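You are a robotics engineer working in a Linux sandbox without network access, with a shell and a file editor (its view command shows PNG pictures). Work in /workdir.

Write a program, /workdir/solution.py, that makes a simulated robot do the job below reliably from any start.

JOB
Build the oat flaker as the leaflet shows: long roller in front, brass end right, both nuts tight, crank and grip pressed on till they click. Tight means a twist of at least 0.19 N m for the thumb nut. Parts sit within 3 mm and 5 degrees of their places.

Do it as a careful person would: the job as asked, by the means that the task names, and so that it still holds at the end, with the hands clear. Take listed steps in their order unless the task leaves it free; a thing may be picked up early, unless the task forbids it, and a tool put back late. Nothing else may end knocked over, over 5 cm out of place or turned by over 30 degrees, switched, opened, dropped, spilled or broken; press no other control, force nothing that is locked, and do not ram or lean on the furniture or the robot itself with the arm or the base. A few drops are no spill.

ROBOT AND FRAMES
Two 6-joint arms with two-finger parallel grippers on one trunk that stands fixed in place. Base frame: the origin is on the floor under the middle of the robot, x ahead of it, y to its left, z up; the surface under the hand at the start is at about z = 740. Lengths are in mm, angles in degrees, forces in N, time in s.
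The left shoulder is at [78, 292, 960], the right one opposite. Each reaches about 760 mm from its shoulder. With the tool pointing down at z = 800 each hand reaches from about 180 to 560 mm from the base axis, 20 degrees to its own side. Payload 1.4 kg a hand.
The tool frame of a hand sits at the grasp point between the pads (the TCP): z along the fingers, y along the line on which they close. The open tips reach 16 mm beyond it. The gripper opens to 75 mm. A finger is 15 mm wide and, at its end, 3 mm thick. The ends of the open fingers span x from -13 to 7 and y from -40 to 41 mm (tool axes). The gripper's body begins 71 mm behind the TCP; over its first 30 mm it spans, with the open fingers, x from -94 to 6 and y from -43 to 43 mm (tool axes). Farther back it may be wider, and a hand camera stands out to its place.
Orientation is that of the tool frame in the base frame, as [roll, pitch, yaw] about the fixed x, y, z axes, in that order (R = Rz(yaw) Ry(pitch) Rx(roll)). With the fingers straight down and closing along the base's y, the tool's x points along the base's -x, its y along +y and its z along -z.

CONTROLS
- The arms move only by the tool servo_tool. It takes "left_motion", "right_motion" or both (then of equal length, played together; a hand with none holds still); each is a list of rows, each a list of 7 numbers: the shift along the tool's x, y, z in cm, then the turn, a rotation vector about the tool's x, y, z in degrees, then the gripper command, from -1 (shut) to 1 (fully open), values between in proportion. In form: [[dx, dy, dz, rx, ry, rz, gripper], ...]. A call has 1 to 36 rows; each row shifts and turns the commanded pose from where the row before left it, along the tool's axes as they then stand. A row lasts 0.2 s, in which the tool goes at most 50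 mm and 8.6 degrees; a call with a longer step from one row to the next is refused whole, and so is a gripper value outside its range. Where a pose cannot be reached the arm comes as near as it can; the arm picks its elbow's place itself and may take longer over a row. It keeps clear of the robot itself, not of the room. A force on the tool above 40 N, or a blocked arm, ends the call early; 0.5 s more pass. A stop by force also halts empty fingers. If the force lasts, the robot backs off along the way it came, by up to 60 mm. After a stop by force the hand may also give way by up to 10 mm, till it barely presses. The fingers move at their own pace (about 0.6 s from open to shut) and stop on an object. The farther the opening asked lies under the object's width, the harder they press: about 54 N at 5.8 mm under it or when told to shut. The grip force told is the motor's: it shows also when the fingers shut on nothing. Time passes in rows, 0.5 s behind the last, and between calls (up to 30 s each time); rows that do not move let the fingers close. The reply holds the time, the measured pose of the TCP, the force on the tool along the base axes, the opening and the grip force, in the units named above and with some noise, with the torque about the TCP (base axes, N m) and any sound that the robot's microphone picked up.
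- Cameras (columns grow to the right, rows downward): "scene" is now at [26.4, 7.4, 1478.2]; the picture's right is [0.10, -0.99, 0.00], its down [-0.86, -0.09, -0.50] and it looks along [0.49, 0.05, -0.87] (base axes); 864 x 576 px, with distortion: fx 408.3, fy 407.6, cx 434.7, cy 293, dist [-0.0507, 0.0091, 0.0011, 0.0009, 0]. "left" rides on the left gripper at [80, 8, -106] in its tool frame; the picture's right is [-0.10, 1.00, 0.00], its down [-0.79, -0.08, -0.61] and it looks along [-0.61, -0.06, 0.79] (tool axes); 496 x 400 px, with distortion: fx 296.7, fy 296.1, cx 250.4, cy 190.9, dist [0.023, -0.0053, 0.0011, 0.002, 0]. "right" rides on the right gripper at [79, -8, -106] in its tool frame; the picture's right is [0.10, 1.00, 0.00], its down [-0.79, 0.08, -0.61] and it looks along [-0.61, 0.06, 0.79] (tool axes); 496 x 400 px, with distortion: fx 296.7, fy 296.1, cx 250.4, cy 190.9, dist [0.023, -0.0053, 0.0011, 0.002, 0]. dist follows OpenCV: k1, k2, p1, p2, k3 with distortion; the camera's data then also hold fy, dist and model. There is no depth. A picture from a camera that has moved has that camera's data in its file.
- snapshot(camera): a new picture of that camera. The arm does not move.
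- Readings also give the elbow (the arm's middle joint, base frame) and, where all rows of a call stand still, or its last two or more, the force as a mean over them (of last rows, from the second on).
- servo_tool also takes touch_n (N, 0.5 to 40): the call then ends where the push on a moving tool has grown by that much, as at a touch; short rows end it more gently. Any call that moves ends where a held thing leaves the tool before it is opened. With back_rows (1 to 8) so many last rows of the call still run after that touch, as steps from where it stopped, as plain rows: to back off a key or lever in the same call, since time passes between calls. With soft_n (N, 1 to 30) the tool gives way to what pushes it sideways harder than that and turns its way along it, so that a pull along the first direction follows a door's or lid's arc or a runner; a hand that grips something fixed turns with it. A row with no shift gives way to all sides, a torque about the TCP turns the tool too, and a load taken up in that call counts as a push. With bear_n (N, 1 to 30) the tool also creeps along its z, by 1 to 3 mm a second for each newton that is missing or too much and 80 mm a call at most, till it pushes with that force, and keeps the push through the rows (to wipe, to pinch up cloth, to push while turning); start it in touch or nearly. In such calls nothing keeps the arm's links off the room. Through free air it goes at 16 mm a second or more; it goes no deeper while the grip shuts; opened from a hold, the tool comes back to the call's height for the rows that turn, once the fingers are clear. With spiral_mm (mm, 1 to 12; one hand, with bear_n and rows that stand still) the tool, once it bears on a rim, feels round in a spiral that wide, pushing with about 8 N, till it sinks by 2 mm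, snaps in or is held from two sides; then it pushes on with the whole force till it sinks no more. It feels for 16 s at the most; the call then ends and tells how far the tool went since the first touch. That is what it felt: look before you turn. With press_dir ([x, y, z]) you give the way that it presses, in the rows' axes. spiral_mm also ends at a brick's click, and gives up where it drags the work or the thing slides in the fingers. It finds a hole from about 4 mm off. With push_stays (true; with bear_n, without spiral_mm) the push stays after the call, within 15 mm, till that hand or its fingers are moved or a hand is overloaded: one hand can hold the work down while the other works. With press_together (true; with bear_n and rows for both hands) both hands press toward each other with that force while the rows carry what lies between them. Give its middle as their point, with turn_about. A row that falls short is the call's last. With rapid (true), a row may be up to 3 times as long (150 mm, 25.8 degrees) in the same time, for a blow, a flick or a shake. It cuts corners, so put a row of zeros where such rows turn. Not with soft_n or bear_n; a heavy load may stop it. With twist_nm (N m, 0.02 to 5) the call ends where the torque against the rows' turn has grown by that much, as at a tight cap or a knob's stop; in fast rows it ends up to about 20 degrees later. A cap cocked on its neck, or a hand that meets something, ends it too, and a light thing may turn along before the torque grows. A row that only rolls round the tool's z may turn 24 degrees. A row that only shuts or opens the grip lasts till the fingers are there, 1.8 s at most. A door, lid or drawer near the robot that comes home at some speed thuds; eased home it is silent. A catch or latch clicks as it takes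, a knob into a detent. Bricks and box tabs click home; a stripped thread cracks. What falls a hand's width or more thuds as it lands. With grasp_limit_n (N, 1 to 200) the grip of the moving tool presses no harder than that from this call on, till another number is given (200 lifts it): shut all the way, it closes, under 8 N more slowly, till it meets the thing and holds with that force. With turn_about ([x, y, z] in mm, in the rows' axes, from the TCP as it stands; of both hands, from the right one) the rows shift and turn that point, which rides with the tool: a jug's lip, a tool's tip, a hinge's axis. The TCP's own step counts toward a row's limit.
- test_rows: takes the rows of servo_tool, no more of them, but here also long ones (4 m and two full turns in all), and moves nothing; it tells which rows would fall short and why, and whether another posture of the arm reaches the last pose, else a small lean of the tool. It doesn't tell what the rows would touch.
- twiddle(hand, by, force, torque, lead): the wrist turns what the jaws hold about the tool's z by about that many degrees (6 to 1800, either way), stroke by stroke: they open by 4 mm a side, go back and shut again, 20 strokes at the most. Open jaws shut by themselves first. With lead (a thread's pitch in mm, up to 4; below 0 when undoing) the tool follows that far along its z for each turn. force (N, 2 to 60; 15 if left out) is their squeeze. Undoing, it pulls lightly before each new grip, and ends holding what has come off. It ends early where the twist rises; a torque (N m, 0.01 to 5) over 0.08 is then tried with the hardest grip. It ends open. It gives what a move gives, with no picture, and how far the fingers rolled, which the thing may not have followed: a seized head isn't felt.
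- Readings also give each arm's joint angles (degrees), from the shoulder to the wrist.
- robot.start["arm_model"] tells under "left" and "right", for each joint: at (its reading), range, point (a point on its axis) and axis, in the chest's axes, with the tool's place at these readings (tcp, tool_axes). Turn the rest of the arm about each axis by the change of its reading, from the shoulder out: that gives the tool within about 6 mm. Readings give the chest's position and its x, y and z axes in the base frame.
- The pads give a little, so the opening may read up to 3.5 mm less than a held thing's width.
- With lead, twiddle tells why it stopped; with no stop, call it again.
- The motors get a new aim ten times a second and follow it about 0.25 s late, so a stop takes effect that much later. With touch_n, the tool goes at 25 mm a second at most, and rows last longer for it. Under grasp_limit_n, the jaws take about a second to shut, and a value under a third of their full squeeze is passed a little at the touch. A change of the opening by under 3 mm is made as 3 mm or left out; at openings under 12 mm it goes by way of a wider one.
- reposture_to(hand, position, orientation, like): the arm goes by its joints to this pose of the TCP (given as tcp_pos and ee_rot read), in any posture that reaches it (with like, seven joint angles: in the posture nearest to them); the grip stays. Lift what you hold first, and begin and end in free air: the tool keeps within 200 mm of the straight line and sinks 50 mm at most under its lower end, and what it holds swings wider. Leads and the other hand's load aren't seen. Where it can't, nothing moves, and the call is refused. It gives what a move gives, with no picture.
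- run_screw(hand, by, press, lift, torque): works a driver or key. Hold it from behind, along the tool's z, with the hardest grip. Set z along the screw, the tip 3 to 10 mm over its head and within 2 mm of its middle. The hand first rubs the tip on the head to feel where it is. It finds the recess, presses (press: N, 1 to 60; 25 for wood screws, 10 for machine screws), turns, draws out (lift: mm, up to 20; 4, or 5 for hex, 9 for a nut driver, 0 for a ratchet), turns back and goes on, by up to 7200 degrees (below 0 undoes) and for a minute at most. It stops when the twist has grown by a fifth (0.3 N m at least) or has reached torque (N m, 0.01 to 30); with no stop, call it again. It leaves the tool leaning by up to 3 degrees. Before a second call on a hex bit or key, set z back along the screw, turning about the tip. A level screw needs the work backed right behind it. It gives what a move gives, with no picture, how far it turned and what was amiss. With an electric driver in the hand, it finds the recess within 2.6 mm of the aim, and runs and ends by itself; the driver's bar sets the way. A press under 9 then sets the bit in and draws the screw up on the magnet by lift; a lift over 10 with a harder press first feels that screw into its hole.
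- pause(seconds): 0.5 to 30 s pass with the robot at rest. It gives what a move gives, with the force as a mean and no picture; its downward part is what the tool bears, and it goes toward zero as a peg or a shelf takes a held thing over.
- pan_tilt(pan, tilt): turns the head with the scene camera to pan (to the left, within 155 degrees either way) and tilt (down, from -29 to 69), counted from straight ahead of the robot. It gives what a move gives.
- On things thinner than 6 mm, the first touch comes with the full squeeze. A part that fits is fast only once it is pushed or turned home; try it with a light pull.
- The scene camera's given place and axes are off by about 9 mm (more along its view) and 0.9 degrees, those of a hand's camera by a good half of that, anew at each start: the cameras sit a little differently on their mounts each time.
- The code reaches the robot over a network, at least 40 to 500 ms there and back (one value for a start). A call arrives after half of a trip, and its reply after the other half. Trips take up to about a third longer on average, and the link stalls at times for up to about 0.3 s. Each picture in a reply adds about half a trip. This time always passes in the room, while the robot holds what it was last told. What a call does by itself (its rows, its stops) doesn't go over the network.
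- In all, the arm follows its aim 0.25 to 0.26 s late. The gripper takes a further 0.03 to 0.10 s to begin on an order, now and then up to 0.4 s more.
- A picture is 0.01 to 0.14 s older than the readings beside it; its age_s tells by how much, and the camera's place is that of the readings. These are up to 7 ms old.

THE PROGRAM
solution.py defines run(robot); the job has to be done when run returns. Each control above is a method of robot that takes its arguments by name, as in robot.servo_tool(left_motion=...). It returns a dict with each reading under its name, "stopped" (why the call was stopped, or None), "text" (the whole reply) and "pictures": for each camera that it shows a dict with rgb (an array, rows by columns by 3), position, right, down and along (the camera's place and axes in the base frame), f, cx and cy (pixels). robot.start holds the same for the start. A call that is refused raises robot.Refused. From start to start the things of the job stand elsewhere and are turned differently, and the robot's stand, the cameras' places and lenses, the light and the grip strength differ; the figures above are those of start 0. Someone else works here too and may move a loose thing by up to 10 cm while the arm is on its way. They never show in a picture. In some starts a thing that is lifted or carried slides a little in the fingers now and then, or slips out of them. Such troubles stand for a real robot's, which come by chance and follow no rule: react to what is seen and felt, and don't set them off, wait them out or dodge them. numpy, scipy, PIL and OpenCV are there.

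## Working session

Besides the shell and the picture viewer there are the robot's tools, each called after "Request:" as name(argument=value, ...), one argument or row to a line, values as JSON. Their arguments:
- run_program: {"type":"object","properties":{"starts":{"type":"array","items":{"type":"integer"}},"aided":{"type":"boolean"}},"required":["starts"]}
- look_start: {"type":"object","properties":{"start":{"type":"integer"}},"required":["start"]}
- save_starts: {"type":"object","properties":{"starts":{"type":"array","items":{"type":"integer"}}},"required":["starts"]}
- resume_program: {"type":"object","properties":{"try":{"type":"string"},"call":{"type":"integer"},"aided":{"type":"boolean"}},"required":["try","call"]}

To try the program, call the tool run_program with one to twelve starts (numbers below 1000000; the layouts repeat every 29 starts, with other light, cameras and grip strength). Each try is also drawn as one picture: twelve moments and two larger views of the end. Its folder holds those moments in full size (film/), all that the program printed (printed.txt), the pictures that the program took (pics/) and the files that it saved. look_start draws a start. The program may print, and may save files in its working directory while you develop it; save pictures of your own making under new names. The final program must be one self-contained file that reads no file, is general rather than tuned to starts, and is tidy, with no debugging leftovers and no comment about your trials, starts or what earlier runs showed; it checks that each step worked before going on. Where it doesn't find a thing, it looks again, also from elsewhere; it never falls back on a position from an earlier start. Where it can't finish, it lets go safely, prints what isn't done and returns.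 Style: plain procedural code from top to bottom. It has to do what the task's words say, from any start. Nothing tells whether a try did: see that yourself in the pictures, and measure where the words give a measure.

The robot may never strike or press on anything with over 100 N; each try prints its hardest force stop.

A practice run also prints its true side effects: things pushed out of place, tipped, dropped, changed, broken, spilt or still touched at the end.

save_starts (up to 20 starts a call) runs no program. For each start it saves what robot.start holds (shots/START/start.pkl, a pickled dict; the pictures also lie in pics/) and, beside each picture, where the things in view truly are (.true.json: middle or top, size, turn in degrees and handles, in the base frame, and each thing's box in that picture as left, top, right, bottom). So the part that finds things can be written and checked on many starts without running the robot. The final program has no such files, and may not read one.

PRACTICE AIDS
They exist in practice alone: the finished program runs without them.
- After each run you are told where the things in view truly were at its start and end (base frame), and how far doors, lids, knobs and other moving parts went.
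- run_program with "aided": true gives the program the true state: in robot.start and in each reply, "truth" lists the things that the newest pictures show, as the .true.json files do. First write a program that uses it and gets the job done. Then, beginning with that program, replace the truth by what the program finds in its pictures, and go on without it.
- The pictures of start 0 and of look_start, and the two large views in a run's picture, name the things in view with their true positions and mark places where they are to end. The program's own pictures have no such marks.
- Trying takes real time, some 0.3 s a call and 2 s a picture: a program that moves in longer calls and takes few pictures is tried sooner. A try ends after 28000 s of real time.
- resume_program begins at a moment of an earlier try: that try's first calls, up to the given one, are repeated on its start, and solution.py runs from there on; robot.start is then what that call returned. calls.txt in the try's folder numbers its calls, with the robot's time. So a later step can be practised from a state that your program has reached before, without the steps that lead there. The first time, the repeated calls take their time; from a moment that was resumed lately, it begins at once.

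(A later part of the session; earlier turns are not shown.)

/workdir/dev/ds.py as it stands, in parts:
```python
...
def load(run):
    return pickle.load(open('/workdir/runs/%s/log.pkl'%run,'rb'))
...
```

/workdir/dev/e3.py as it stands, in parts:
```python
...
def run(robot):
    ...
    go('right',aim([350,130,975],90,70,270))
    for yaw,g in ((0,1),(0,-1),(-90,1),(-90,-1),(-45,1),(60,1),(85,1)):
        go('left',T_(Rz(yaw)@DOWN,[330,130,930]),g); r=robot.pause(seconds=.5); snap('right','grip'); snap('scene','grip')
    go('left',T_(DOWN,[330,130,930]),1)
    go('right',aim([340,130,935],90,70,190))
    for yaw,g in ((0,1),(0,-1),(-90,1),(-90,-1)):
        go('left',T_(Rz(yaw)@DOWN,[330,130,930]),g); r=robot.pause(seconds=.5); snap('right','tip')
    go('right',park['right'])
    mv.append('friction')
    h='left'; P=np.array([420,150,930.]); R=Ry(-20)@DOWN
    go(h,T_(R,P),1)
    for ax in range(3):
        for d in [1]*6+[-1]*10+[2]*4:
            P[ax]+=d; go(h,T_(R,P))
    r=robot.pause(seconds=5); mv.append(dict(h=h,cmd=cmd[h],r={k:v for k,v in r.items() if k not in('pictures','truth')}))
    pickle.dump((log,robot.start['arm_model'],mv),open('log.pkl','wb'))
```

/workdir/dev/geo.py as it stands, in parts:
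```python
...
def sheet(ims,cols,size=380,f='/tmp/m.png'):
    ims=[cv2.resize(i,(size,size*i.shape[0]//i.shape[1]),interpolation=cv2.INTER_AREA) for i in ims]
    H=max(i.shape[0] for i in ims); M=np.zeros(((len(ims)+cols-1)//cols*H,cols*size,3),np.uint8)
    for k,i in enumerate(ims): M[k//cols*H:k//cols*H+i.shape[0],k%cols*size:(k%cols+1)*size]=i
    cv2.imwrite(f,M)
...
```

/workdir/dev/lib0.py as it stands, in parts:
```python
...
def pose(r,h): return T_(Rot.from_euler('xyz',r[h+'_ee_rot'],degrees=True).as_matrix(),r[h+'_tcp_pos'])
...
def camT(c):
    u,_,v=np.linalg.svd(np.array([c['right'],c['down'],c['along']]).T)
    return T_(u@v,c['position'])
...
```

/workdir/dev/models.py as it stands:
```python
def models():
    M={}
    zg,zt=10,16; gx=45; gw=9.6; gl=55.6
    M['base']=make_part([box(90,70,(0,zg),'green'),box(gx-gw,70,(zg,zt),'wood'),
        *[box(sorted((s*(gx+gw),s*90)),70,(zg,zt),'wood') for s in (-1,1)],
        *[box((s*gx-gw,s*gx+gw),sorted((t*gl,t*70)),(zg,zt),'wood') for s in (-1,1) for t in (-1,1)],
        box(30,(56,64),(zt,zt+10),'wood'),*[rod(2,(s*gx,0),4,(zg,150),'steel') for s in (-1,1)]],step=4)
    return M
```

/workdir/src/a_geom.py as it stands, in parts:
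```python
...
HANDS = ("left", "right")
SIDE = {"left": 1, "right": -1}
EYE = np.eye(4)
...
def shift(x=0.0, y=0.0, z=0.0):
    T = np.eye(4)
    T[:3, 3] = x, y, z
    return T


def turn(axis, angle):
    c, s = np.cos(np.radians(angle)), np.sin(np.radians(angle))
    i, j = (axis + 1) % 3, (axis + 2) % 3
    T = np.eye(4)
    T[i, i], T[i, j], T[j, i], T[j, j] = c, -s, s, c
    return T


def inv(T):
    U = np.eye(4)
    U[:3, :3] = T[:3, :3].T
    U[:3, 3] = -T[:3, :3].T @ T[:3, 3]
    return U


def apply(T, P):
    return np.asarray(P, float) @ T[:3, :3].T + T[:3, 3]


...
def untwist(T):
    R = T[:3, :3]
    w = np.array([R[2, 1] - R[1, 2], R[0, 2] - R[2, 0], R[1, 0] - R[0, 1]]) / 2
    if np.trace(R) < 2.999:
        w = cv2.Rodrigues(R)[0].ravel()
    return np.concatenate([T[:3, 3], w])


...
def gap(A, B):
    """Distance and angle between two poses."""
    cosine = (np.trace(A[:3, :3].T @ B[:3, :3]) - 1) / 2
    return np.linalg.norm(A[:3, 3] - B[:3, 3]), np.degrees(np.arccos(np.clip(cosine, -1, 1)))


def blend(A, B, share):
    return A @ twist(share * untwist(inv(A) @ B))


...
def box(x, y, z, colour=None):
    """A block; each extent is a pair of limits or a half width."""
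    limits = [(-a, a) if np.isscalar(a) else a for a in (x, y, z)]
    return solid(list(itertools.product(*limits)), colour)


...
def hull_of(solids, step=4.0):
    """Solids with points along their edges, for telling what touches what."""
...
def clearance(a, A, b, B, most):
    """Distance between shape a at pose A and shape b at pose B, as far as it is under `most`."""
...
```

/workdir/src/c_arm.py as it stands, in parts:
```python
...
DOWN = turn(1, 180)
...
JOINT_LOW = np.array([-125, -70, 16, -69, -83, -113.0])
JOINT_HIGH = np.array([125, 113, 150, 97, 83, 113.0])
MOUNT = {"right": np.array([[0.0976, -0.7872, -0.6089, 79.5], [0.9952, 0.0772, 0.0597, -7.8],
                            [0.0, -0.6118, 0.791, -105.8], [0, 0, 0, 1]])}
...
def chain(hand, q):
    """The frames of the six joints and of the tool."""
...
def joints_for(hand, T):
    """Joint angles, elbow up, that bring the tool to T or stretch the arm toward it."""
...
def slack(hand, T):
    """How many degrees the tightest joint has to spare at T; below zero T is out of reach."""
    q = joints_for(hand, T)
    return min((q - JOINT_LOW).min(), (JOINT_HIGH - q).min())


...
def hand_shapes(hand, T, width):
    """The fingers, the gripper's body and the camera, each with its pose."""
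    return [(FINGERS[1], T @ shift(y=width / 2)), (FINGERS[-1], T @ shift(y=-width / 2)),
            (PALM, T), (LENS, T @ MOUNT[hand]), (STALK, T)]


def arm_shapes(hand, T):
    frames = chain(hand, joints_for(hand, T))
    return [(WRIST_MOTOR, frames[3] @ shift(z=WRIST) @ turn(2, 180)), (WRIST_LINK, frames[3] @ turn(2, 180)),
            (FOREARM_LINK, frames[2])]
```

View /tmp/m.png

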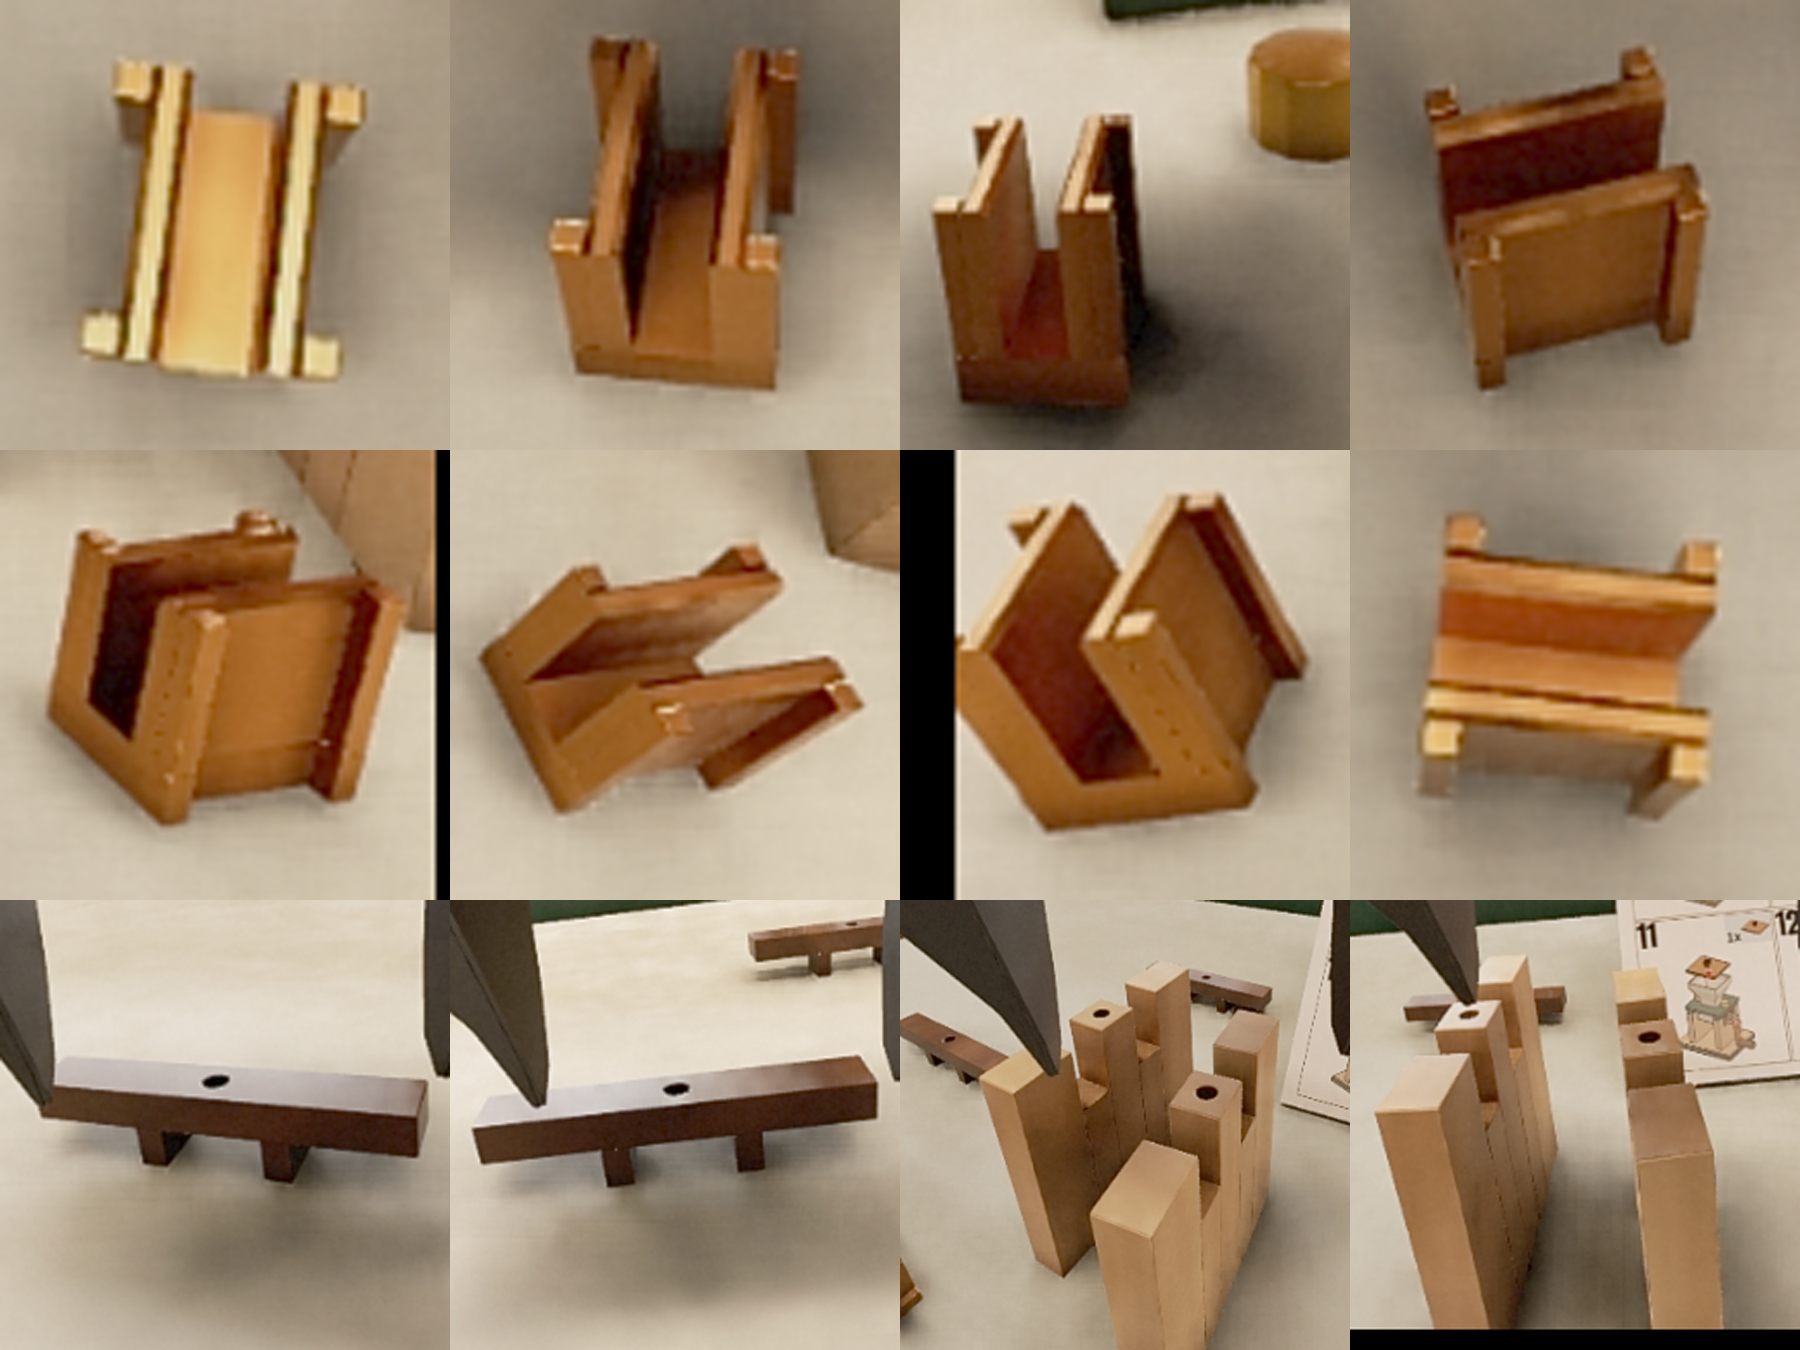

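```bash
cd /workdir && cat > /tmp/g.py <<'E'
import pickle
exec(open('/workdir/dev/lib0.py').read())
for f in ('a_geom','c_arm'): exec(open('/workdir/src/%s.py'%f).read())
np.set_printoptions(precision=2,suppress=True,linewidth=200,formatter={'float':lambda x:'%5.2f'%x})
L=pickle.load(open('/workdir/runs/007_start18/log.pkl','rb')); mv=L[2]
k=mv.index('friction'); q0=None
for m in mv[k+1:k+44]:
    h=m['h']; qc=joints_for(h,m['cmd']); qr=joints_for(h,pose(m['r'],h))
    if q0 is None: q0=qc
    print((qc-q0)[:4],(qr-q0)[:4],'e',(qr-qc),pose(m['r'],h)[:3,3]-m['cmd'][:3,3])
print(mv[-1]['r']['text'])
for s in (1,11,24):
    mv=pickle.load(open('/workdir/runs/006_start%d/log.pkl'%s,'rb'))[2]
    for h in HANDS:
        M=[m for m in mv if m['h']==h and not m.get('short')]
        qc=np.array([joints_for(h,m['cmd']) for m in M]); qr=np.array([joints_for(h,pose(m['r'],h)) for m in M])
        d=np.diff(qc,axis=0); e=(qr-qc)[1:]; out=[]
        for j in range(6):
            ok=np.abs(d[:,j])>3; A=np.c_[np.ones(ok.sum()),np.sign(d[ok,j])]; x=np.linalg.lstsq(A,e[ok,j],rcond=None)[0]
            out.append('%5.2f %5.2f (%.2f)'%(x[0],x[1],np.std(e[ok,j]-A@x)))
        print(s,h[0],' | '.join(out))
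E
python /tmp/g.py
```

```text
[ 0.00  0.00  0.00  0.00] [ 5.73 -10.64 12.49  7.73] e [ 5.73 -10.64 12.49  7.73 -9.70 -39.53] [-51.00 64.60  0.00]
[ 0.06  0.20 -0.26  0.06] [ 0.36 -0.53  0.57 -0.26] e [ 0.29 -0.73  0.83 -0.32 -0.53 -0.54] [-0.80  3.80  0.80]
[ 0.12  0.40 -0.53  0.12] [ 0.49 -0.32  0.24 -0.27] e [ 0.36 -0.71  0.76 -0.38 -0.51 -0.36] [-0.10  4.10  1.10]
[ 0.18  0.59 -0.79  0.18] [ 0.62 -0.18  0.14 -0.40] e [ 0.44 -0.77  0.93 -0.58 -0.56 -0.37] [ 0.20  4.70  0.80]
[ 0.24  0.79 -1.06  0.24] [ 0.67  0.05 -0.24 -0.39] e [ 0.43 -0.74  0.82 -0.63 -0.51 -0.36] [ 0.80  4.20  1.20]
[ 0.30  0.99 -1.33  0.30] [ 0.60  0.22 -0.51 -0.31] e [ 0.30 -0.77  0.81 -0.61 -0.48 -0.29] [ 0.40  3.40  1.40]
[ 0.36  1.19 -1.59  0.36] [ 0.58  0.46 -0.67 -0.35] e [ 0.22 -0.73  0.92 -0.70 -0.60 -0.38] [ 0.20  3.20  0.70]
[ 0.30  0.99 -1.33  0.30] [ 0.55  0.45 -0.71 -0.30] e [ 0.25 -0.54  0.62 -0.59 -0.59 -0.35] [ 1.10  3.00  0.90]
[ 0.24  0.79 -1.06  0.24] [ 0.55  0.45 -0.71 -0.30] e [ 0.31 -0.34  0.35 -0.53 -0.58 -0.30] [ 2.10  3.00  0.90]
[ 0.18  0.59 -0.79  0.18] [ 0.49  0.41 -0.64 -0.34] e [ 0.31 -0.18  0.15 -0.52 -0.54 -0.20] [ 2.80  2.70  0.80]
[ 0.12  0.40 -0.53  0.12] [ 0.46  0.28 -0.15 -0.46] e [ 0.34 -0.11  0.38 -0.58 -0.55 -0.20] [ 2.10  3.20 -0.70]
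[ 0.06  0.20 -0.26  0.06] [ 0.44  0.22 -0.10 -0.37] e [ 0.38  0.02  0.16 -0.42 -0.47 -0.08] [ 2.40  3.20 -0.60]
[ 0.00  0.00  0.00  0.00] [ 0.41 -0.16  0.43 -0.51] e [ 0.41 -0.16  0.43 -0.51 -0.46 -0.05] [ 1.70  3.70 -0.70]
[-0.06 -0.20  0.26 -0.06] [ 0.38 -0.50  0.71 -0.55] e [ 0.45 -0.31  0.45 -0.49 -0.48 -0.00] [ 1.70  4.10  0.10]
[-0.12 -0.39  0.52 -0.11] [ 0.33 -0.44  0.68 -0.49] e [ 0.46 -0.05  0.16 -0.38 -0.41  0.09] [ 2.40  3.70 -0.20]
[-0.18 -0.59  0.78 -0.17] [ 0.18 -0.71  1.11 -0.62] e [ 0.36 -0.12  0.32 -0.46 -0.44  0.00] [ 1.80  3.30 -0.50]
[-0.25 -0.79  1.04 -0.22] [ 0.22 -1.08  1.64 -0.79] e [ 0.46 -0.29  0.60 -0.57 -0.41  0.09] [ 1.30  4.20 -0.70]
[-0.12 -0.39  0.52 -0.11] [ 0.23 -0.94  1.38 -0.68] e [ 0.35 -0.54  0.86 -0.57 -0.44 -0.01] [ 0.00  4.00 -0.40]
[ 0.00  0.00  0.00  0.00] [ 0.29 -0.89  1.08 -0.77] e [ 0.29 -0.89  1.08 -0.77 -0.43 -0.11] [-0.20  3.50  0.90]
[ 0.12  0.40 -0.53  0.12] [ 0.39 -0.54  0.53 -0.68] e [ 0.27 -0.93  1.06 -0.79 -0.50 -0.22] [ 0.00  3.40  1.30]
[ 0.24  0.79 -1.06  0.24] [ 0.46 -0.23  0.05 -0.65] e [ 0.22 -1.02  1.11 -0.88 -0.46 -0.25] [ 0.00  2.90  1.70]
[ 0.38  0.70 -0.93  0.18] [ 0.49 -0.22  0.04 -0.63] e [ 0.11 -0.92  0.97 -0.82 -0.53 -0.45] [ 0.10  2.10  1.70]
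[ 0.52  0.61 -0.81  0.13] [ 0.53 -0.25  0.08 -0.68] e [ 0.01 -0.86  0.89 -0.81 -0.50 -0.36] [ 0.10  1.30  1.70]
[ 0.66  0.52 -0.69  0.08] [ 0.75 -0.25  0.10 -0.72] e [ 0.09 -0.77  0.79 -0.80 -0.50 -0.37] [ 0.70  1.70  1.60]
[ 0.80  0.43 -0.57  0.03] [ 0.79 -0.24  0.05 -0.64] e [-0.01 -0.67  0.62 -0.67 -0.62 -0.47] [ 0.80  1.20  1.80]
[ 0.94  0.34 -0.45 -0.02] [ 0.95 -0.29  0.18 -0.75] e [ 0.02 -0.63  0.63 -0.73 -0.61 -0.45] [ 1.00  1.30  1.50]
[ 1.08  0.26 -0.33 -0.06] [ 1.09 -0.28  0.39 -0.77] e [ 0.01 -0.54  0.72 -0.71 -0.60 -0.39] [ 0.40  1.50  0.40]
[ 0.94  0.34 -0.45 -0.02] [ 0.89 -0.26  0.32 -0.70] e [-0.05 -0.61  0.77 -0.69 -0.59 -0.35] [ 0.00  1.20  0.60]
[ 0.80  0.43 -0.57  0.03] [ 1.07 -0.25  0.31 -0.71] e [ 0.27 -0.69  0.88 -0.74 -0.52 -0.14] [ 0.50  3.30  0.60]
[ 0.66  0.52 -0.69  0.08] [ 0.94 -0.21  0.20 -0.65] e [ 0.28 -0.73  0.89 -0.73 -0.48 -0.04] [ 0.40  3.40  0.80]
[ 0.52  0.61 -0.81  0.13] [ 0.90 -0.17  0.14 -0.65] e [ 0.38 -0.78  0.95 -0.78 -0.36  0.07] [ 0.50  3.80  0.90]
[ 0.38  0.70 -0.93  0.18] [ 0.82 -0.17  0.11 -0.61] e [ 0.44 -0.87  1.04 -0.79 -0.34  0.12] [ 0.30  4.30  1.00]
[ 0.24  0.79 -1.06  0.24] [ 0.63 -0.21  0.13 -0.70] e [ 0.39 -1.00  1.19 -0.94 -0.30  0.09] [ 0.10  3.90  1.20]
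[ 0.10  0.88 -1.18  0.29] [ 0.53  0.09 -0.43 -0.42] e [ 0.43 -0.79  0.75 -0.71 -0.29  0.13] [ 1.20  3.70  1.90]
[-0.04  0.97 -1.31  0.34] [ 0.43  0.03 -0.33 -0.49] e [ 0.46 -0.94  0.98 -0.83 -0.19  0.17] [ 0.70  3.90  1.80]
[-0.17  1.07 -1.43  0.39] [ 0.35  0.05 -0.38 -0.45] e [ 0.53 -1.01  1.05 -0.84 -0.17  0.23] [ 0.60  4.40  1.90]
[-0.31  1.16 -1.56  0.44] [ 0.20  0.36 -0.67 -0.44] e [ 0.52 -0.80  0.89 -0.89 -0.18  0.22] [ 1.40  4.00  1.40]
[-0.04  0.97 -1.31  0.34] [ 0.28  0.33 -0.68 -0.40] e [ 0.31 -0.64  0.63 -0.74 -0.27 -0.07] [ 1.50  2.50  1.60]
[ 0.24  0.79 -1.06  0.24] [ 0.38  0.33 -0.57 -0.43] e [ 0.13 -0.46  0.49 -0.67 -0.32 -0.35] [ 1.30  1.20  1.00]
[ 0.52  0.61 -0.81  0.13] [ 0.61  0.34 -0.52 -0.39] e [ 0.09 -0.27  0.29 -0.53 -0.36 -0.32] [ 1.50  0.90  0.70]
[ 0.80  0.43 -0.57  0.03] [ 0.89  0.18 -0.19 -0.42] e [ 0.09 -0.25  0.38 -0.45 -0.53 -0.44] [ 1.00  1.60  0.10]
[ 0.80  0.40 -0.75  0.25] [ 0.91  0.16 -0.23 -0.27] e [ 0.11 -0.24  0.53 -0.53 -0.49 -0.43] [ 0.60  1.80 -0.70]
[ 0.80  0.37 -0.94  0.47] [ 0.90  0.16 -0.14 -0.26] e [ 0.10 -0.21  0.80 -0.73 -0.46 -0.45] [ 0.10  1.80 -2.10]
time_s: 145.4
left_tcp_pos: [424.4, 156.3, 932.4]
left_ee_rot: [179.8, 20.3, -179.4]
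left_ft_force: [-0.7, 0.2, -1.1]
left_mean force: [-0.71, 0.17, -0.93]
left_torque: [-0.01, -0.02, 0.02]
left_grip_width: 74.5
left_gripper_force: 0.0
left_joint angles: [22.6, 18.4, 0.0, 93.8, 49.1, 98.1, 21.8]
left_elbow: [155.0, 259.9, 1210.0]
right_tcp_pos: [220.7, -519.9, 988.5]
right_ee_rot: [179.7, -0.2, 140.2]
right_ft_force: [0.4, 0.4, -0.8]
right_mean force: [0.15, -0.2, -0.29]
right_torque: [0.02, -0.03, 0.0]
right_grip_width: 75.0
right_gripper_force: 0.0
right_joint angles: [-52.0, 9.7, 0.0, 92.2, 78.4, 89.8, -12.2]
right_elbow: [100.1, -351.2, 1220.2]
chest position: [0.0, 0.2, 959.9]
chest axes: [[1.0, 0.0, 0.0], [0.0, 1.0, 0.0], [0.0, 0.0, 1.0]]
head pan, tilt: [-4.2, 61.7]
1 l  0.13 -0.20 (0.12) | -0.01 -0.37 (0.31) |  0.02 -0.32 (0.45) |  0.15 -0.30 (0.33) |  0.09 -0.25 (0.13) |  0.00 -0.27 (0.18)
1 r  0.08 -0.16 (0.11) |  0.14 -0.30 (0.37) | -0.27 -0.23 (0.69) |  0.17 -0.21 (0.43) | -0.04 -0.25 (0.17) | -0.00 -0.32 (0.16)
11 l  0.10 -0.13 (0.17) | -0.21 -0.28 (0.23) |  0.30 -0.31 (0.29) | -0.20 -0.11 (0.21) | -0.07 -0.16 (0.10) |  0.04 -0.17 (0.20)
11 r  0.16 -0.27 (0.11) | -0.12 -0.38 (0.26) |  0.01 -0.29 (0.56) | -0.03 -0.42 (0.27) |  0.03 -0.31 (0.18) |  0.09 -0.35 (0.14)
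24 l  0.09 -0.14 (0.15) |  0.10 -0.42 (0.20) | -0.01 -0.40 (0.30) |  0.05 -0.24 (0.24) | -0.02 -0.26 (0.22) |  0.05 -0.22 (0.22)
24 r  0.03 -0.19 (0.09) | -0.13 -0.39 (0.15) |  0.36 -0.38 (0.27) | -0.27 -0.31 (0.22) |  0.06 -0.37 (0.17) |  0.05 -0.26 (0.18)
```

```bash
cd /workdir
cat > dev/e4.py <<'E'
import pickle
from scipy.spatial.transform import Rotation
def pose(r,h):
    T=shift(*r[h+'_tcp_pos']); T[:3,:3]=Rotation.from_euler('xyz',r[h+'_ee_rot'],degrees=True).as_matrix(); return T
def run(robot):
    r=robot.start; log=[]; known={}
    cmd={h:pose(r,h) for h in HANDS}
    def note(tr):
        for x in tr: known.setdefault((x['name'],round(x['centre'][0]/15),round(x['centre'][1]/15)),x)
    note(r['truth'])
    def obstacles():
        O=[]
        for x in known.values():
            s=x['size']
            if x['tilt']>45: s=[max(s)]*2+[0]
            O.append((hull_of([box(s[0]/2,s[1]/2,(0,x['foot_top_z'][1]-740))],8),shift(*x['centre'][:2],740)@turn(2,x['yaw'])))
            if x['name']=='flaker base': O.append((hull_of([box((0,400),330,(0,300))],15),shift(x['centre'][0]+150,x['centre'][1],740)))
        O.append((hull_of([box((-100,185),500,(700,855))],20),EYE))
        return O
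    def clear(h,T,O,m):
        Tt=shift(z=8)@T
        for s,U in hand_shapes(h,Tt,75)+arm_shapes(h,Tt):
            if apply(U,s['points'])[:,2].min()<740+m: return False
            for o,V in O:
                if clearance(o,V,s,U,m)<m: return False
        return True
    def line(a,b):
        n=int(np.abs(b-a).max()/4)+1
        return [a+(b-a)*k/n for k in range(1,n+1)]
    def plan(h,B,O):
        a,b=joints_for(h,cmd[h]),joints_for(h,B)
        def up(q,d,w): return np.clip(q+[0,-d,0,d*w,0,0],JOINT_LOW,JOINT_HIGH)
        for d1,d2,w in [(0,0,0),(12,12,0),(12,12,1),(25,25,0),(25,25,1),(40,40,1),(40,40,0)]:
            Q=[a,up(a,d1,w),up(b,d2,w),b]
            if all(clear(h,chain(h,q)[-1],O,17) for u,v in zip(Q,Q[1:]) for q in line(u,v)): return Q
    def run_path(h,Q):
        nonlocal r
        rows=[];A=cmd[h]
        for u,v in zip(Q,Q[1:]):
            if np.abs(u-v).max()<.01: continue
            for q in line(u,v):
                B=chain(h,q)[-1]; d,a=gap(A,B); n=int(max(d/48,a/8.4))+1
                for k in range(n):
                    C=blend(A,B,1/(n-k)); t=untwist(inv(A)@C); rows.append([*map(float,t[:3]/10),*map(float,np.degrees(t[3:])),1]); A=C
            rows.append([0]*6+[1])
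        for k in range(0,len(rows),36): r=robot.servo_tool(**{h+'_motion':rows[k:k+36]})
        cmd[h]=A
        if gap(pose(r,h),A)[0]>15 or r['stopped']: print('short',r['stopped'],r['text'][-200:]); cmd[h]=pose(r,h)
    def snap(h,tag):
        s=robot.snapshot(camera=h); note(s['truth']); log.append(dict(tag=tag,h=h,pic=s['pictures'][h],truth=s['truth'],r={k:v for k,v in r.items() if k not in('pictures','text')}))
    park={h:shift(220,520*SIDE[h],1010)@turn(2,40*SIDE[h])@DOWN for h in HANDS}
    for h in HANDS: run_path(h,[joints_for(h,cmd[h]),joints_for(h,park[h])])
    snap('scene','scene')
    for h in HANDS:
        run_path(h,[joints_for(h,cmd[h]),joints_for(h,shift(330,60*SIDE[h],990)@turn(2,-20*SIDE[h])@turn(1,15)@DOWN)]); snap(h,'over')
        run_path(h,[joints_for(h,cmd[h]),joints_for(h,shift(380,250*SIDE[h],990)@turn(1,-10)@DOWN)]); snap(h,'over')
        run_path(h,[joints_for(h,cmd[h]),joints_for(h,park[h])])
    rng=np.random.default_rng(int(r['time_s']*100))
    O=obstacles(); todo={}
    for x in known.values():
        h='left' if x['centre'][1]>50 else 'right'; d=np.hypot(x['centre'][0]-60,x['centre'][1]-300*SIDE[h])
        if x['name'] not in todo or d<todo[x['name']][0]: todo[x['name']]=(d,h,x)
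    print(list(todo))
    for h in HANDS:
        for name,(d,hh,x) in todo.items():
            if hh!=h or name=='flaker base': continue
            P=np.array(x['centre']); size=max(x['size']); dirs=[]; cands=[]
            for i in range(1500):
                az,tilt,side=rng.uniform(-180,180),rng.uniform(-35,45),rng.uniform(-30,30)
                R=turn(2,az)@turn(1,-tilt)@turn(0,side)@DOWN
                dv=(R@turn(1,-22))[:3,2]; D=rng.uniform(1,1.5)*(95+size*.7)
                T=shift(*(P-dv*D-apply(R,MOUNT[h][:3,3])-[0,0,8]))@R
                if slack(h,T)>0 and clear(h,T,O,22): cands.append((dv,T,D))
            chosen=[]
            while cands and len(chosen)<(9 if 'crank' in name else 5):
                k=np.argmax([min([np.linalg.norm(c[0]-u[0]) for u in chosen]+[1])-c[2]/600 for c in cands]); chosen.append(cands.pop(k))
            n=0
            while chosen:
                q=joints_for(h,cmd[h]); c=chosen.pop(np.argmin([np.abs(joints_for(h,c[1])-q).max() for c in chosen]))
                Q=plan(h,c[1],O)
                if Q is not None: run_path(h,Q); snap(h,name); n+=1
            print(name,n,end='; ')
        Q=plan(h,park[h],O)
        if Q is not None: run_path(h,Q)
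    pickle.dump((log,list(known.values())),open('log.pkl','wb'))
E
cat src/a_geom.py src/c_arm.py dev/e4.py > solution.py; python -c "import solution"; rm -rf __pycache__
```

```text
(no output)
```

Request:
run_program(
  starts=[0,2,9],
  aided=true,
)

```text
start 0: the program ran to its end; ended at 280 s after 114 calls; force stops 0; side effects: none; picture: runs/008_start0/film.png
truly, at the start (base frame, mm): flaker base middle [518.0, 130.0, 815.0], turned -93.0 degrees; flaker cheek middle [567.0, 280.0, 792.0], turned -74.0 degrees; bearing keeper middle [621.0, 536.0, 752.0], turned 29.0 degrees; bronze bearing middle [355.0, 242.0, 755.0], turned 10.0 degrees; bronze bearing middle [289.0, 181.0, 755.0], turned 7.0 degrees; flaker cheek middle [520.0, 399.0, 792.0], turned -123.0 degrees; bearing keeper middle [469.0, 569.0, 752.0], turned 37.0 degrees; bronze bearing middle [308.0, 46.0, 755.0], turned 145.0 degrees; bronze bearing middle [402.0, 216.0, 755.0], turned 19.0 degrees; long roller middle [358.0, 360.0, 768.0], turned 179.0 degrees; short roller middle [429.0, 371.0, 768.0], turned 179.0 degrees; flaker deck middle [546.0, -71.0, 744.0], turned -90.0 degrees; flaker hopper middle [548.0, -241.0, 784.0], turned -149.0 degrees; flaker hopper lid middle [390.0, -270.0, 757.0], turned 113.0 degrees; flake box middle [389.0, -135.0, 762.0], turned 80.0 degrees; thumb nut middle [361.0, 131.0, 748.0], turned -62.0 degrees
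truly, at the end (base frame, mm): flaker base middle [518.0, 130.0, 815.0], turned -93.0 degrees; flaker cheek middle [567.0, 280.0, 792.0], turned -74.0 degrees; bearing keeper middle [621.0, 536.0, 752.0], turned 29.0 degrees; bronze bearing middle [355.0, 242.0, 755.0], turned 10.0 degrees; bronze bearing middle [289.0, 181.0, 755.0], turned 7.0 degrees; flaker cheek middle [520.0, 399.0, 792.0], turned -123.0 degrees; bearing keeper middle [469.0, 569.0, 752.0], turned 37.0 degrees; bronze bearing middle [308.0, 46.0, 755.0], turned 145.0 degrees; bronze bearing middle [402.0, 216.0, 755.0], turned 19.0 degrees; long roller middle [358.0, 360.0, 768.0], turned 179.0 degrees; short roller middle [429.0, 371.0, 768.0], turned 179.0 degrees; flaker deck middle [546.0, -71.0, 744.0], turned -90.0 degrees; flaker hopper middle [548.0, -241.0, 784.0], turned -149.0 degrees; flaker hopper lid middle [390.0, -270.0, 757.0], turned 113.0 degrees; flake box middle [389.0, -135.0, 762.0], turned 80.0 degrees; thumb nut middle [361.0, 131.0, 748.0], turned -62.0 degrees
short None 9]
left joints allow a turn about the tool's z of: [110.0, -130.0]
chest position: [-0.0, 0.1, 959.9]
chest axes: [[1.0, -0.0001, 0.0], [0.0001, 1.0, 0.0], [0.0, 0.0, 1.0]]
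head pan, tilt: [5.8, 60.3]
short None degrees)
right joints allow a turn about the tool's z of: [130.0, -110.0]
chest position: [-0.0, 0.1, 959.9]
chest axes: [[1.0, 0.0, 0.0], [0.0, 1.0, 0.0], [0.0, 0.0, 1.0]]
head pan, tilt: [5.8, 60.3]
['flaker base', 'flaker cheek', 'bearing keeper', 'bronze bearing', 'long roller', 'short roller', 'flaker deck', 'flaker hopper', 'flaker hopper lid', 'flake box', 'thumb nut']
flaker cheek 5; bearing keeper 5; bronze bearing 5; long roller 5; short roller 5; thumb nut 4; flaker deck 5; flaker hopper 5; flaker hopper lid 5; flake box 5;

start 2: the program ran to its end; ended at 315 s after 121 calls; force stops 0; side effects: none; picture: runs/008_start2/film.png
truly, at the start (base frame, mm): flaker base middle [560.0, 26.0, 815.0], turned -101.0 degrees; flaker cheek middle [533.0, 169.0, 792.0], turned -89.0 degrees; bearing keeper middle [617.0, 292.0, 752.0], turned 92.0 degrees; bronze bearing middle [350.0, 118.0, 755.0], turned -26.0 degrees; flaker cheek middle [594.0, 208.0, 792.0], turned -89.0 degrees; bearing keeper middle [525.0, 414.0, 752.0], turned 55.0 degrees; bronze bearing middle [423.0, 131.0, 755.0], turned 121.0 degrees; bronze bearing middle [307.0, 269.0, 755.0], turned 12.0 degrees; long roller middle [379.0, 269.0, 768.0], turned 175.0 degrees; short roller middle [450.0, 275.0, 768.0], turned 175.0 degrees; flaker deck middle [583.0, -180.0, 744.0], turned -82.0 degrees; flaker hopper lid middle [461.0, -474.0, 757.0], turned 98.0 degrees; flake box middle [439.0, -191.0, 762.0], turned 85.0 degrees; thumb nut middle [350.0, 36.0, 748.0], turned 61.0 degrees; thumb nut middle [407.0, -17.0, 748.0], turned 82.0 degrees; crank arm middle [511.0, -324.0, 750.0], turned -79.0 degrees
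truly, at the end (base frame, mm): flaker base middle [560.0, 26.0, 815.0], turned -101.0 degrees; flaker cheek middle [533.0, 169.0, 792.0], turned -89.0 degrees; bearing keeper middle [617.0, 292.0, 752.0], turned 92.0 degrees; bronze bearing middle [350.0, 118.0, 755.0], turned -26.0 degrees; bronze bearing middle [558.0, 337.0, 755.0], turned 126.0 degrees; flaker cheek middle [594.0, 208.0, 792.0], turned -89.0 degrees; bearing keeper middle [525.0, 414.0, 752.0], turned 55.0 degrees; bronze bearing middle [423.0, 131.0, 755.0], turned 121.0 degrees; bronze bearing middle [307.0, 269.0, 755.0], turned 12.0 degrees; long roller middle [379.0, 269.0, 768.0], turned 175.0 degrees; short roller middle [450.0, 275.0, 768.0], turned 175.0 degrees; flaker deck middle [583.0, -180.0, 744.0], turned -82.0 degrees; flaker hopper middle [744.0, -357.0, 784.0], turned -85.0 degrees; flaker hopper lid middle [461.0, -474.0, 757.0], turned 98.0 degrees; flake box middle [439.0, -191.0, 762.0], turned 85.0 degrees; thumb nut middle [350.0, 36.0, 748.0], turned 61.0 degrees
short None  1220.2]
left joints allow a turn about the tool's z of: [110.0, -130.0]
chest position: [0.2, -0.0, 959.8]
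chest axes: [[1.0, 0.0, 0.0], [0.0, 1.0, 0.0], [0.0, 0.0, 1.0]]
head pan, tilt: [-3.5, 56.4]
short None egrees)
right joints allow a turn about the tool's z of: [130.0, -110.0]
chest position: [0.2, -0.0, 959.8]
chest axes: [[1.0, 0.0, 0.0], [0.0, 1.0, 0.0], [0.0, 0.0, 1.0]]
head pan, tilt: [-3.5, 56.4]
['flaker base', 'flaker cheek', 'bearing keeper', 'bronze bearing', 'long roller', 'short roller', 'flaker deck', 'flaker hopper lid', 'flake box', 'thumb nut', 'crank arm', 'flaker hopper']
flaker cheek 5; bearing keeper 5; bronze bearing 0; long roller 5; short roller 5; flaker deck 5; flaker hopper lid 5; flake box 5; thumb nut 5; crank arm 9; flaker hopper 3;

start 9: the program ran to its end; ended at 282 s after 119 calls; force stops 0; side effects: none; picture: runs/008_start9/film.png
truly, at the start (base frame, mm): flaker base middle [525.0, 50.0, 815.0], turned -90.0 degrees; flaker cheek middle [536.0, 194.0, 792.0], turned -78.0 degrees; bearing keeper middle [731.0, 307.0, 752.0], turned 60.0 degrees; bronze bearing middle [473.0, -80.0, 755.0], turned -154.0 degrees; bronze bearing middle [390.0, 159.0, 755.0], turned -37.0 degrees; flaker cheek middle [564.0, 266.0, 792.0], turned -88.0 degrees; bearing keeper middle [623.0, 450.0, 752.0], turned 3.0 degrees; bronze bearing middle [338.0, 172.0, 755.0], turned -46.0 degrees; bronze bearing middle [630.0, 99.0, 755.0], turned -120.0 degrees; long roller middle [381.0, 307.0, 768.0], turned 180.0 degrees; short roller middle [451.0, 320.0, 768.0], turned 180.0 degrees; flaker deck middle [594.0, -122.0, 744.0], turned -95.0 degrees; flaker hopper middle [681.0, -314.0, 784.0], turned -21.0 degrees; flaker hopper lid middle [512.0, -339.0, 757.0], turned -78.0 degrees; flake box middle [437.0, -191.0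, 762.0], turned 105.0 degrees; thumb nut middle [374.0, 71.0, 748.0], turned -117.0 degrees
truly, at the end (base frame, mm): flaker base middle [525.0, 50.0, 815.0], turned -90.0 degrees; flaker cheek middle [536.0, 194.0, 792.0], turned -78.0 degrees; bearing keeper middle [731.0, 307.0, 752.0], turned 60.0 degrees; bronze bearing middle [473.0, -80.0, 755.0], turned -154.0 degrees; bronze bearing middle [390.0, 159.0, 755.0], turned -37.0 degrees; flaker cheek middle [564.0, 266.0, 792.0], turned -88.0 degrees; bearing keeper middle [623.0, 450.0, 752.0], turned 3.0 degrees; bronze bearing middle [338.0, 172.0, 755.0], turned -46.0 degrees; bronze bearing middle [630.0, 99.0, 755.0], turned -120.0 degrees; long roller middle [381.0, 307.0, 768.0], turned 180.0 degrees; short roller middle [451.0, 320.0, 768.0], turned 180.0 degrees; flaker deck middle [594.0, -122.0, 744.0], turned -95.0 degrees; flaker hopper middle [681.0, -314.0, 784.0], turned -21.0 degrees; flaker hopper lid middle [512.0, -339.0, 757.0], turned -78.0 degrees; flake box middle [437.0, -191.0, 762.0], turned 105.0 degrees; thumb nut middle [374.0, 71.0, 748.0], turned -117.0 degrees
short None , 1219.7]
left joints allow a turn about the tool's z of: [110.0, -130.0]
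chest position: [0.1, 0.1, 959.9]
chest axes: [[1.0, 0.0, 0.0], [0.0, 1.0, 0.0], [0.0, 0.0, 1.0]]
head pan, tilt: [-1.6, 57.7]
short None degrees)
right joints allow a turn about the tool's z of: [130.0, -110.0]
chest position: [0.1, 0.1, 959.9]
chest axes: [[1.0, 0.0, 0.0], [0.0, 1.0, 0.0], [0.0, 0.0, 1.0]]
head pan, tilt: [-1.6, 57.7]
['flaker base', 'flaker cheek', 'bearing keeper', 'bronze bearing', 'long roller', 'short roller', 'flaker deck', 'flaker hopper', 'flaker hopper lid', 'flake box', 'thumb nut']
flaker cheek 5; bearing keeper 5; bronze bearing 5; long roller 5; short roller 5; thumb nut 5; flaker deck 5; flaker hopper 5; flaker hopper lid 5; flake box 5;
```

```bash
cd /workdir
cat > /tmp/g.py <<'E'
exec(open('/workdir/dev/ds.py').read())
log=load('008_start2')[0]+load('008_start0')[0]
ims=[]
def g(im): return np.clip(255*(im[::-1,::-1,::-1]/255.)**.7,0,255).astype(np.uint8)
for l in log:
    if l['tag']=='crank arm': ims.append(g(l['pic']['rgb'][:280,108:388]))
for l in load('008_start0')[0]:
    if l['tag']=='thumb nut' and len(ims)<12: ims.append(g(l['pic']['rgb'][:400,48:448]))
sheet([cv2.resize(i,(450,450),interpolation=cv2.INTER_CUBIC) for i in ims],4,450)
E
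python /tmp/g.py
```

```text
(no output)
```

View /tmp/m.png

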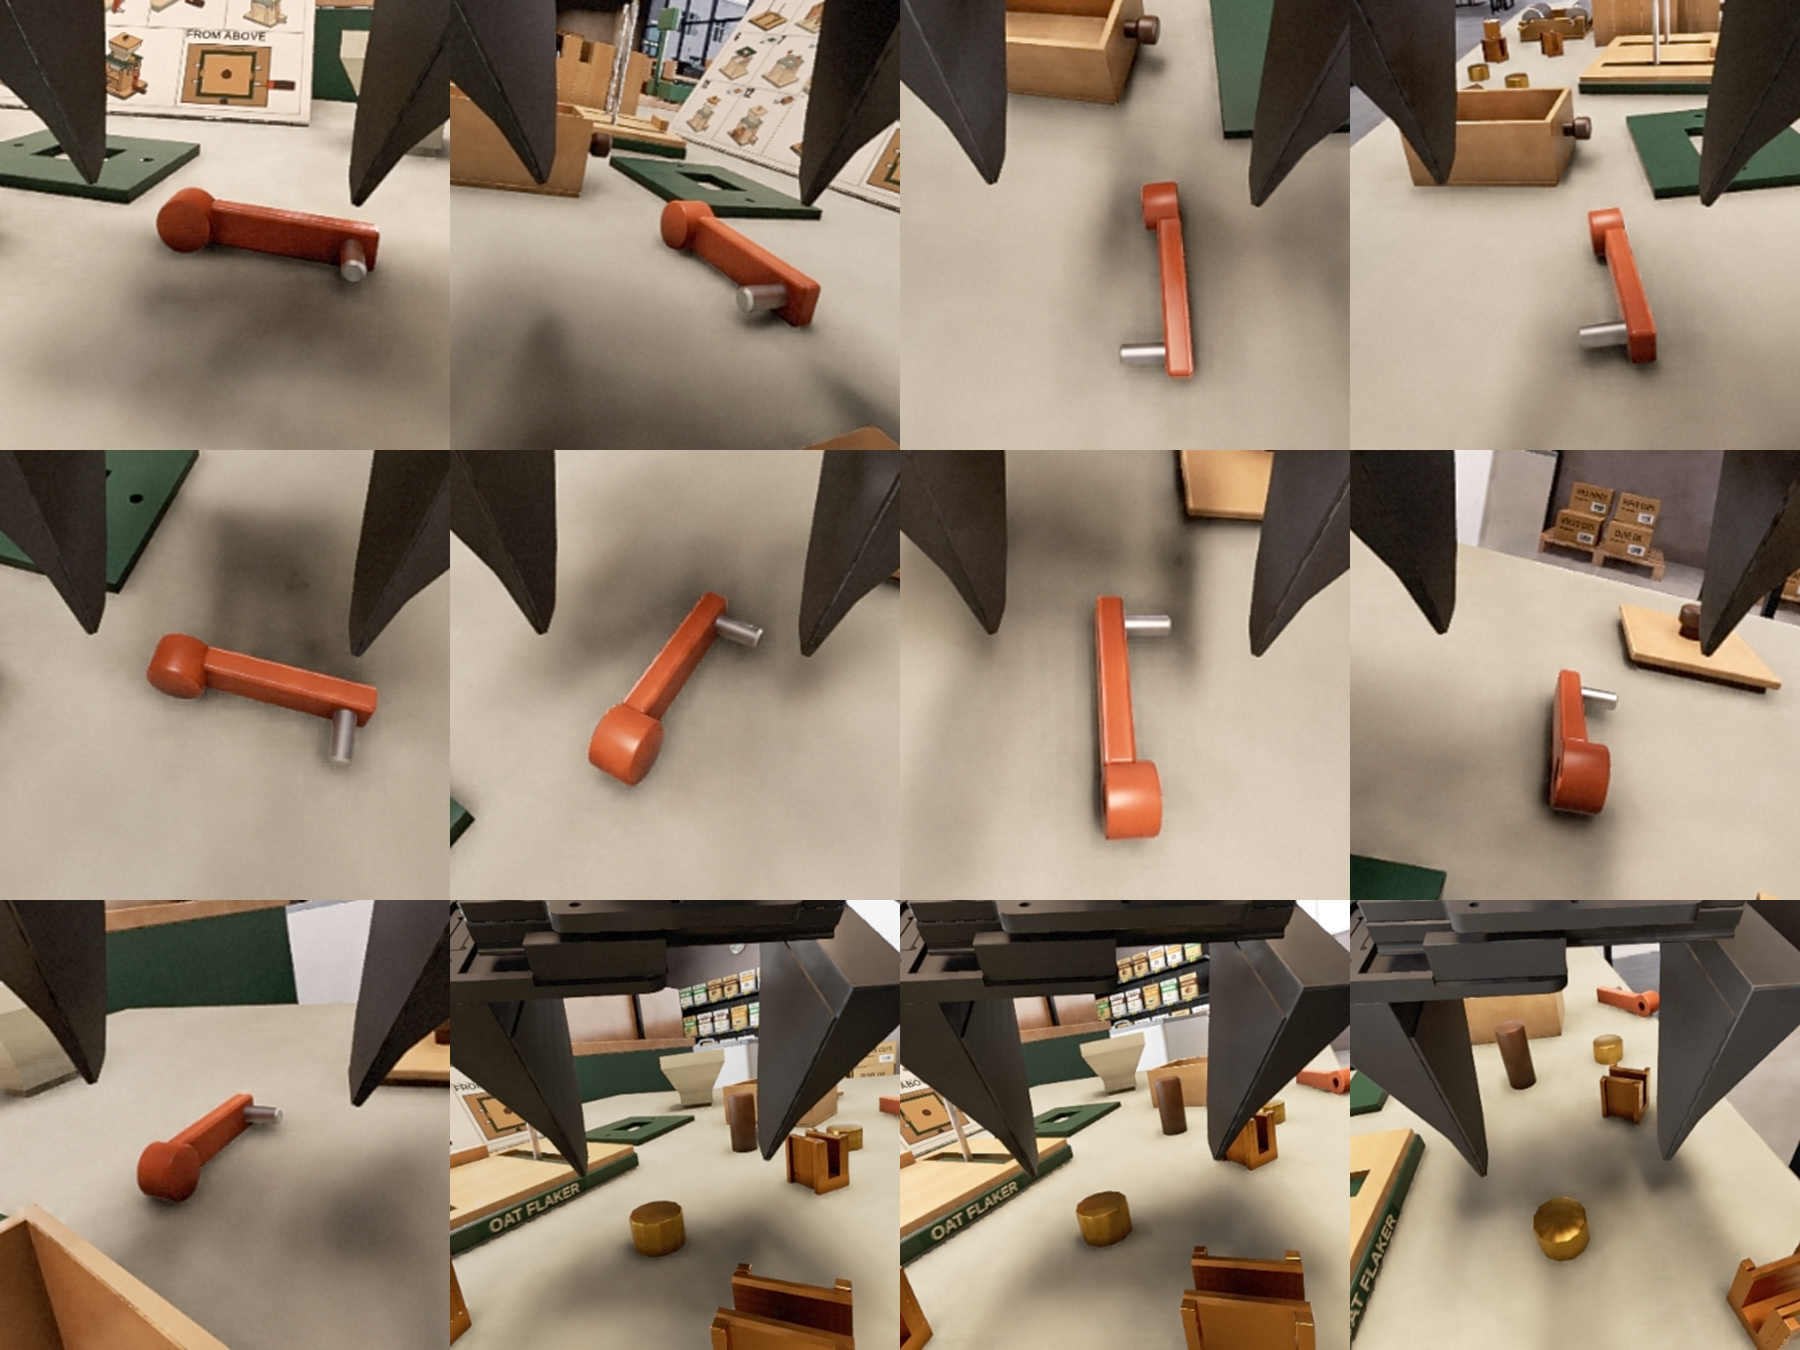

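```bash
cd /workdir && cat > /tmp/g.py <<'E'
import pickle
exec(open('/workdir/dev/lib0.py').read())
for f in ('a_geom','c_arm'): exec(open('/workdir/src/%s.py'%f).read())
np.set_printoptions(precision=3,suppress=True,linewidth=200)
log=pickle.load(open('/workdir/runs/008_start2/log.pkl','rb'))[0]
print({k:v for k,v in log[1]['pic'].items() if k!='rgb'})
for h in HANDS:
    D=np.array([untwist(inv(pose(l['r'],h))@camT(l['pic'])@inv(MOUNT[h])) for l in log if l['h']==h])*np.r_[1,1,1,[57.3]*3]
    print(h,D.mean(0),D.std(0))
def g(im): return np.clip(255*(im[::-1,::-1,::-1]/255.)**.7,0,255).astype(np.uint8)
ims=[]
L=pickle.load(open('/workdir/runs/008_start0/log.pkl','rb'))[0]
for t in ('long roller','flaker hopper','flaker hopper lid','flake box'):
    ims+=[g(l['pic']['rgb'][:330,48:448]) for l in L if l['tag']==t][:4]
ims=[cv2.resize(i,(470,388),interpolation=cv2.INTER_CUBIC) for i in ims]
cv2.imwrite('/tmp/m.png',np.vstack([np.hstack(ims[i:i+4]) for i in range(0,16,4)]))
E
python /tmp/g.py
```

```text
{'position': array([ 229.5,  439.7, 1122. ]), 'right': array([-0.381,  0.924, -0.017]), 'down': array([0.75 , 0.32 , 0.579]), 'along': array([ 0.541,  0.207, -0.815]), 'f': 296.7, 'cx': 250.4, 'cy': 190.9, 'fy': 296.1, 'dist': array([ 0.023, -0.005,  0.001,  0.002,  0.   ]), 'model': 'radial', 'age_s': 0.025}
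left [ 0.453 -0.523  0.342  0.023 -0.02   0.127] [0.464 0.333 0.371 0.069 0.063 0.033]
right [ 0.064 -0.19  -0.106  0.04  -0.034  0.14 ] [0.463 0.289 0.2   0.065 0.043 0.037]
```

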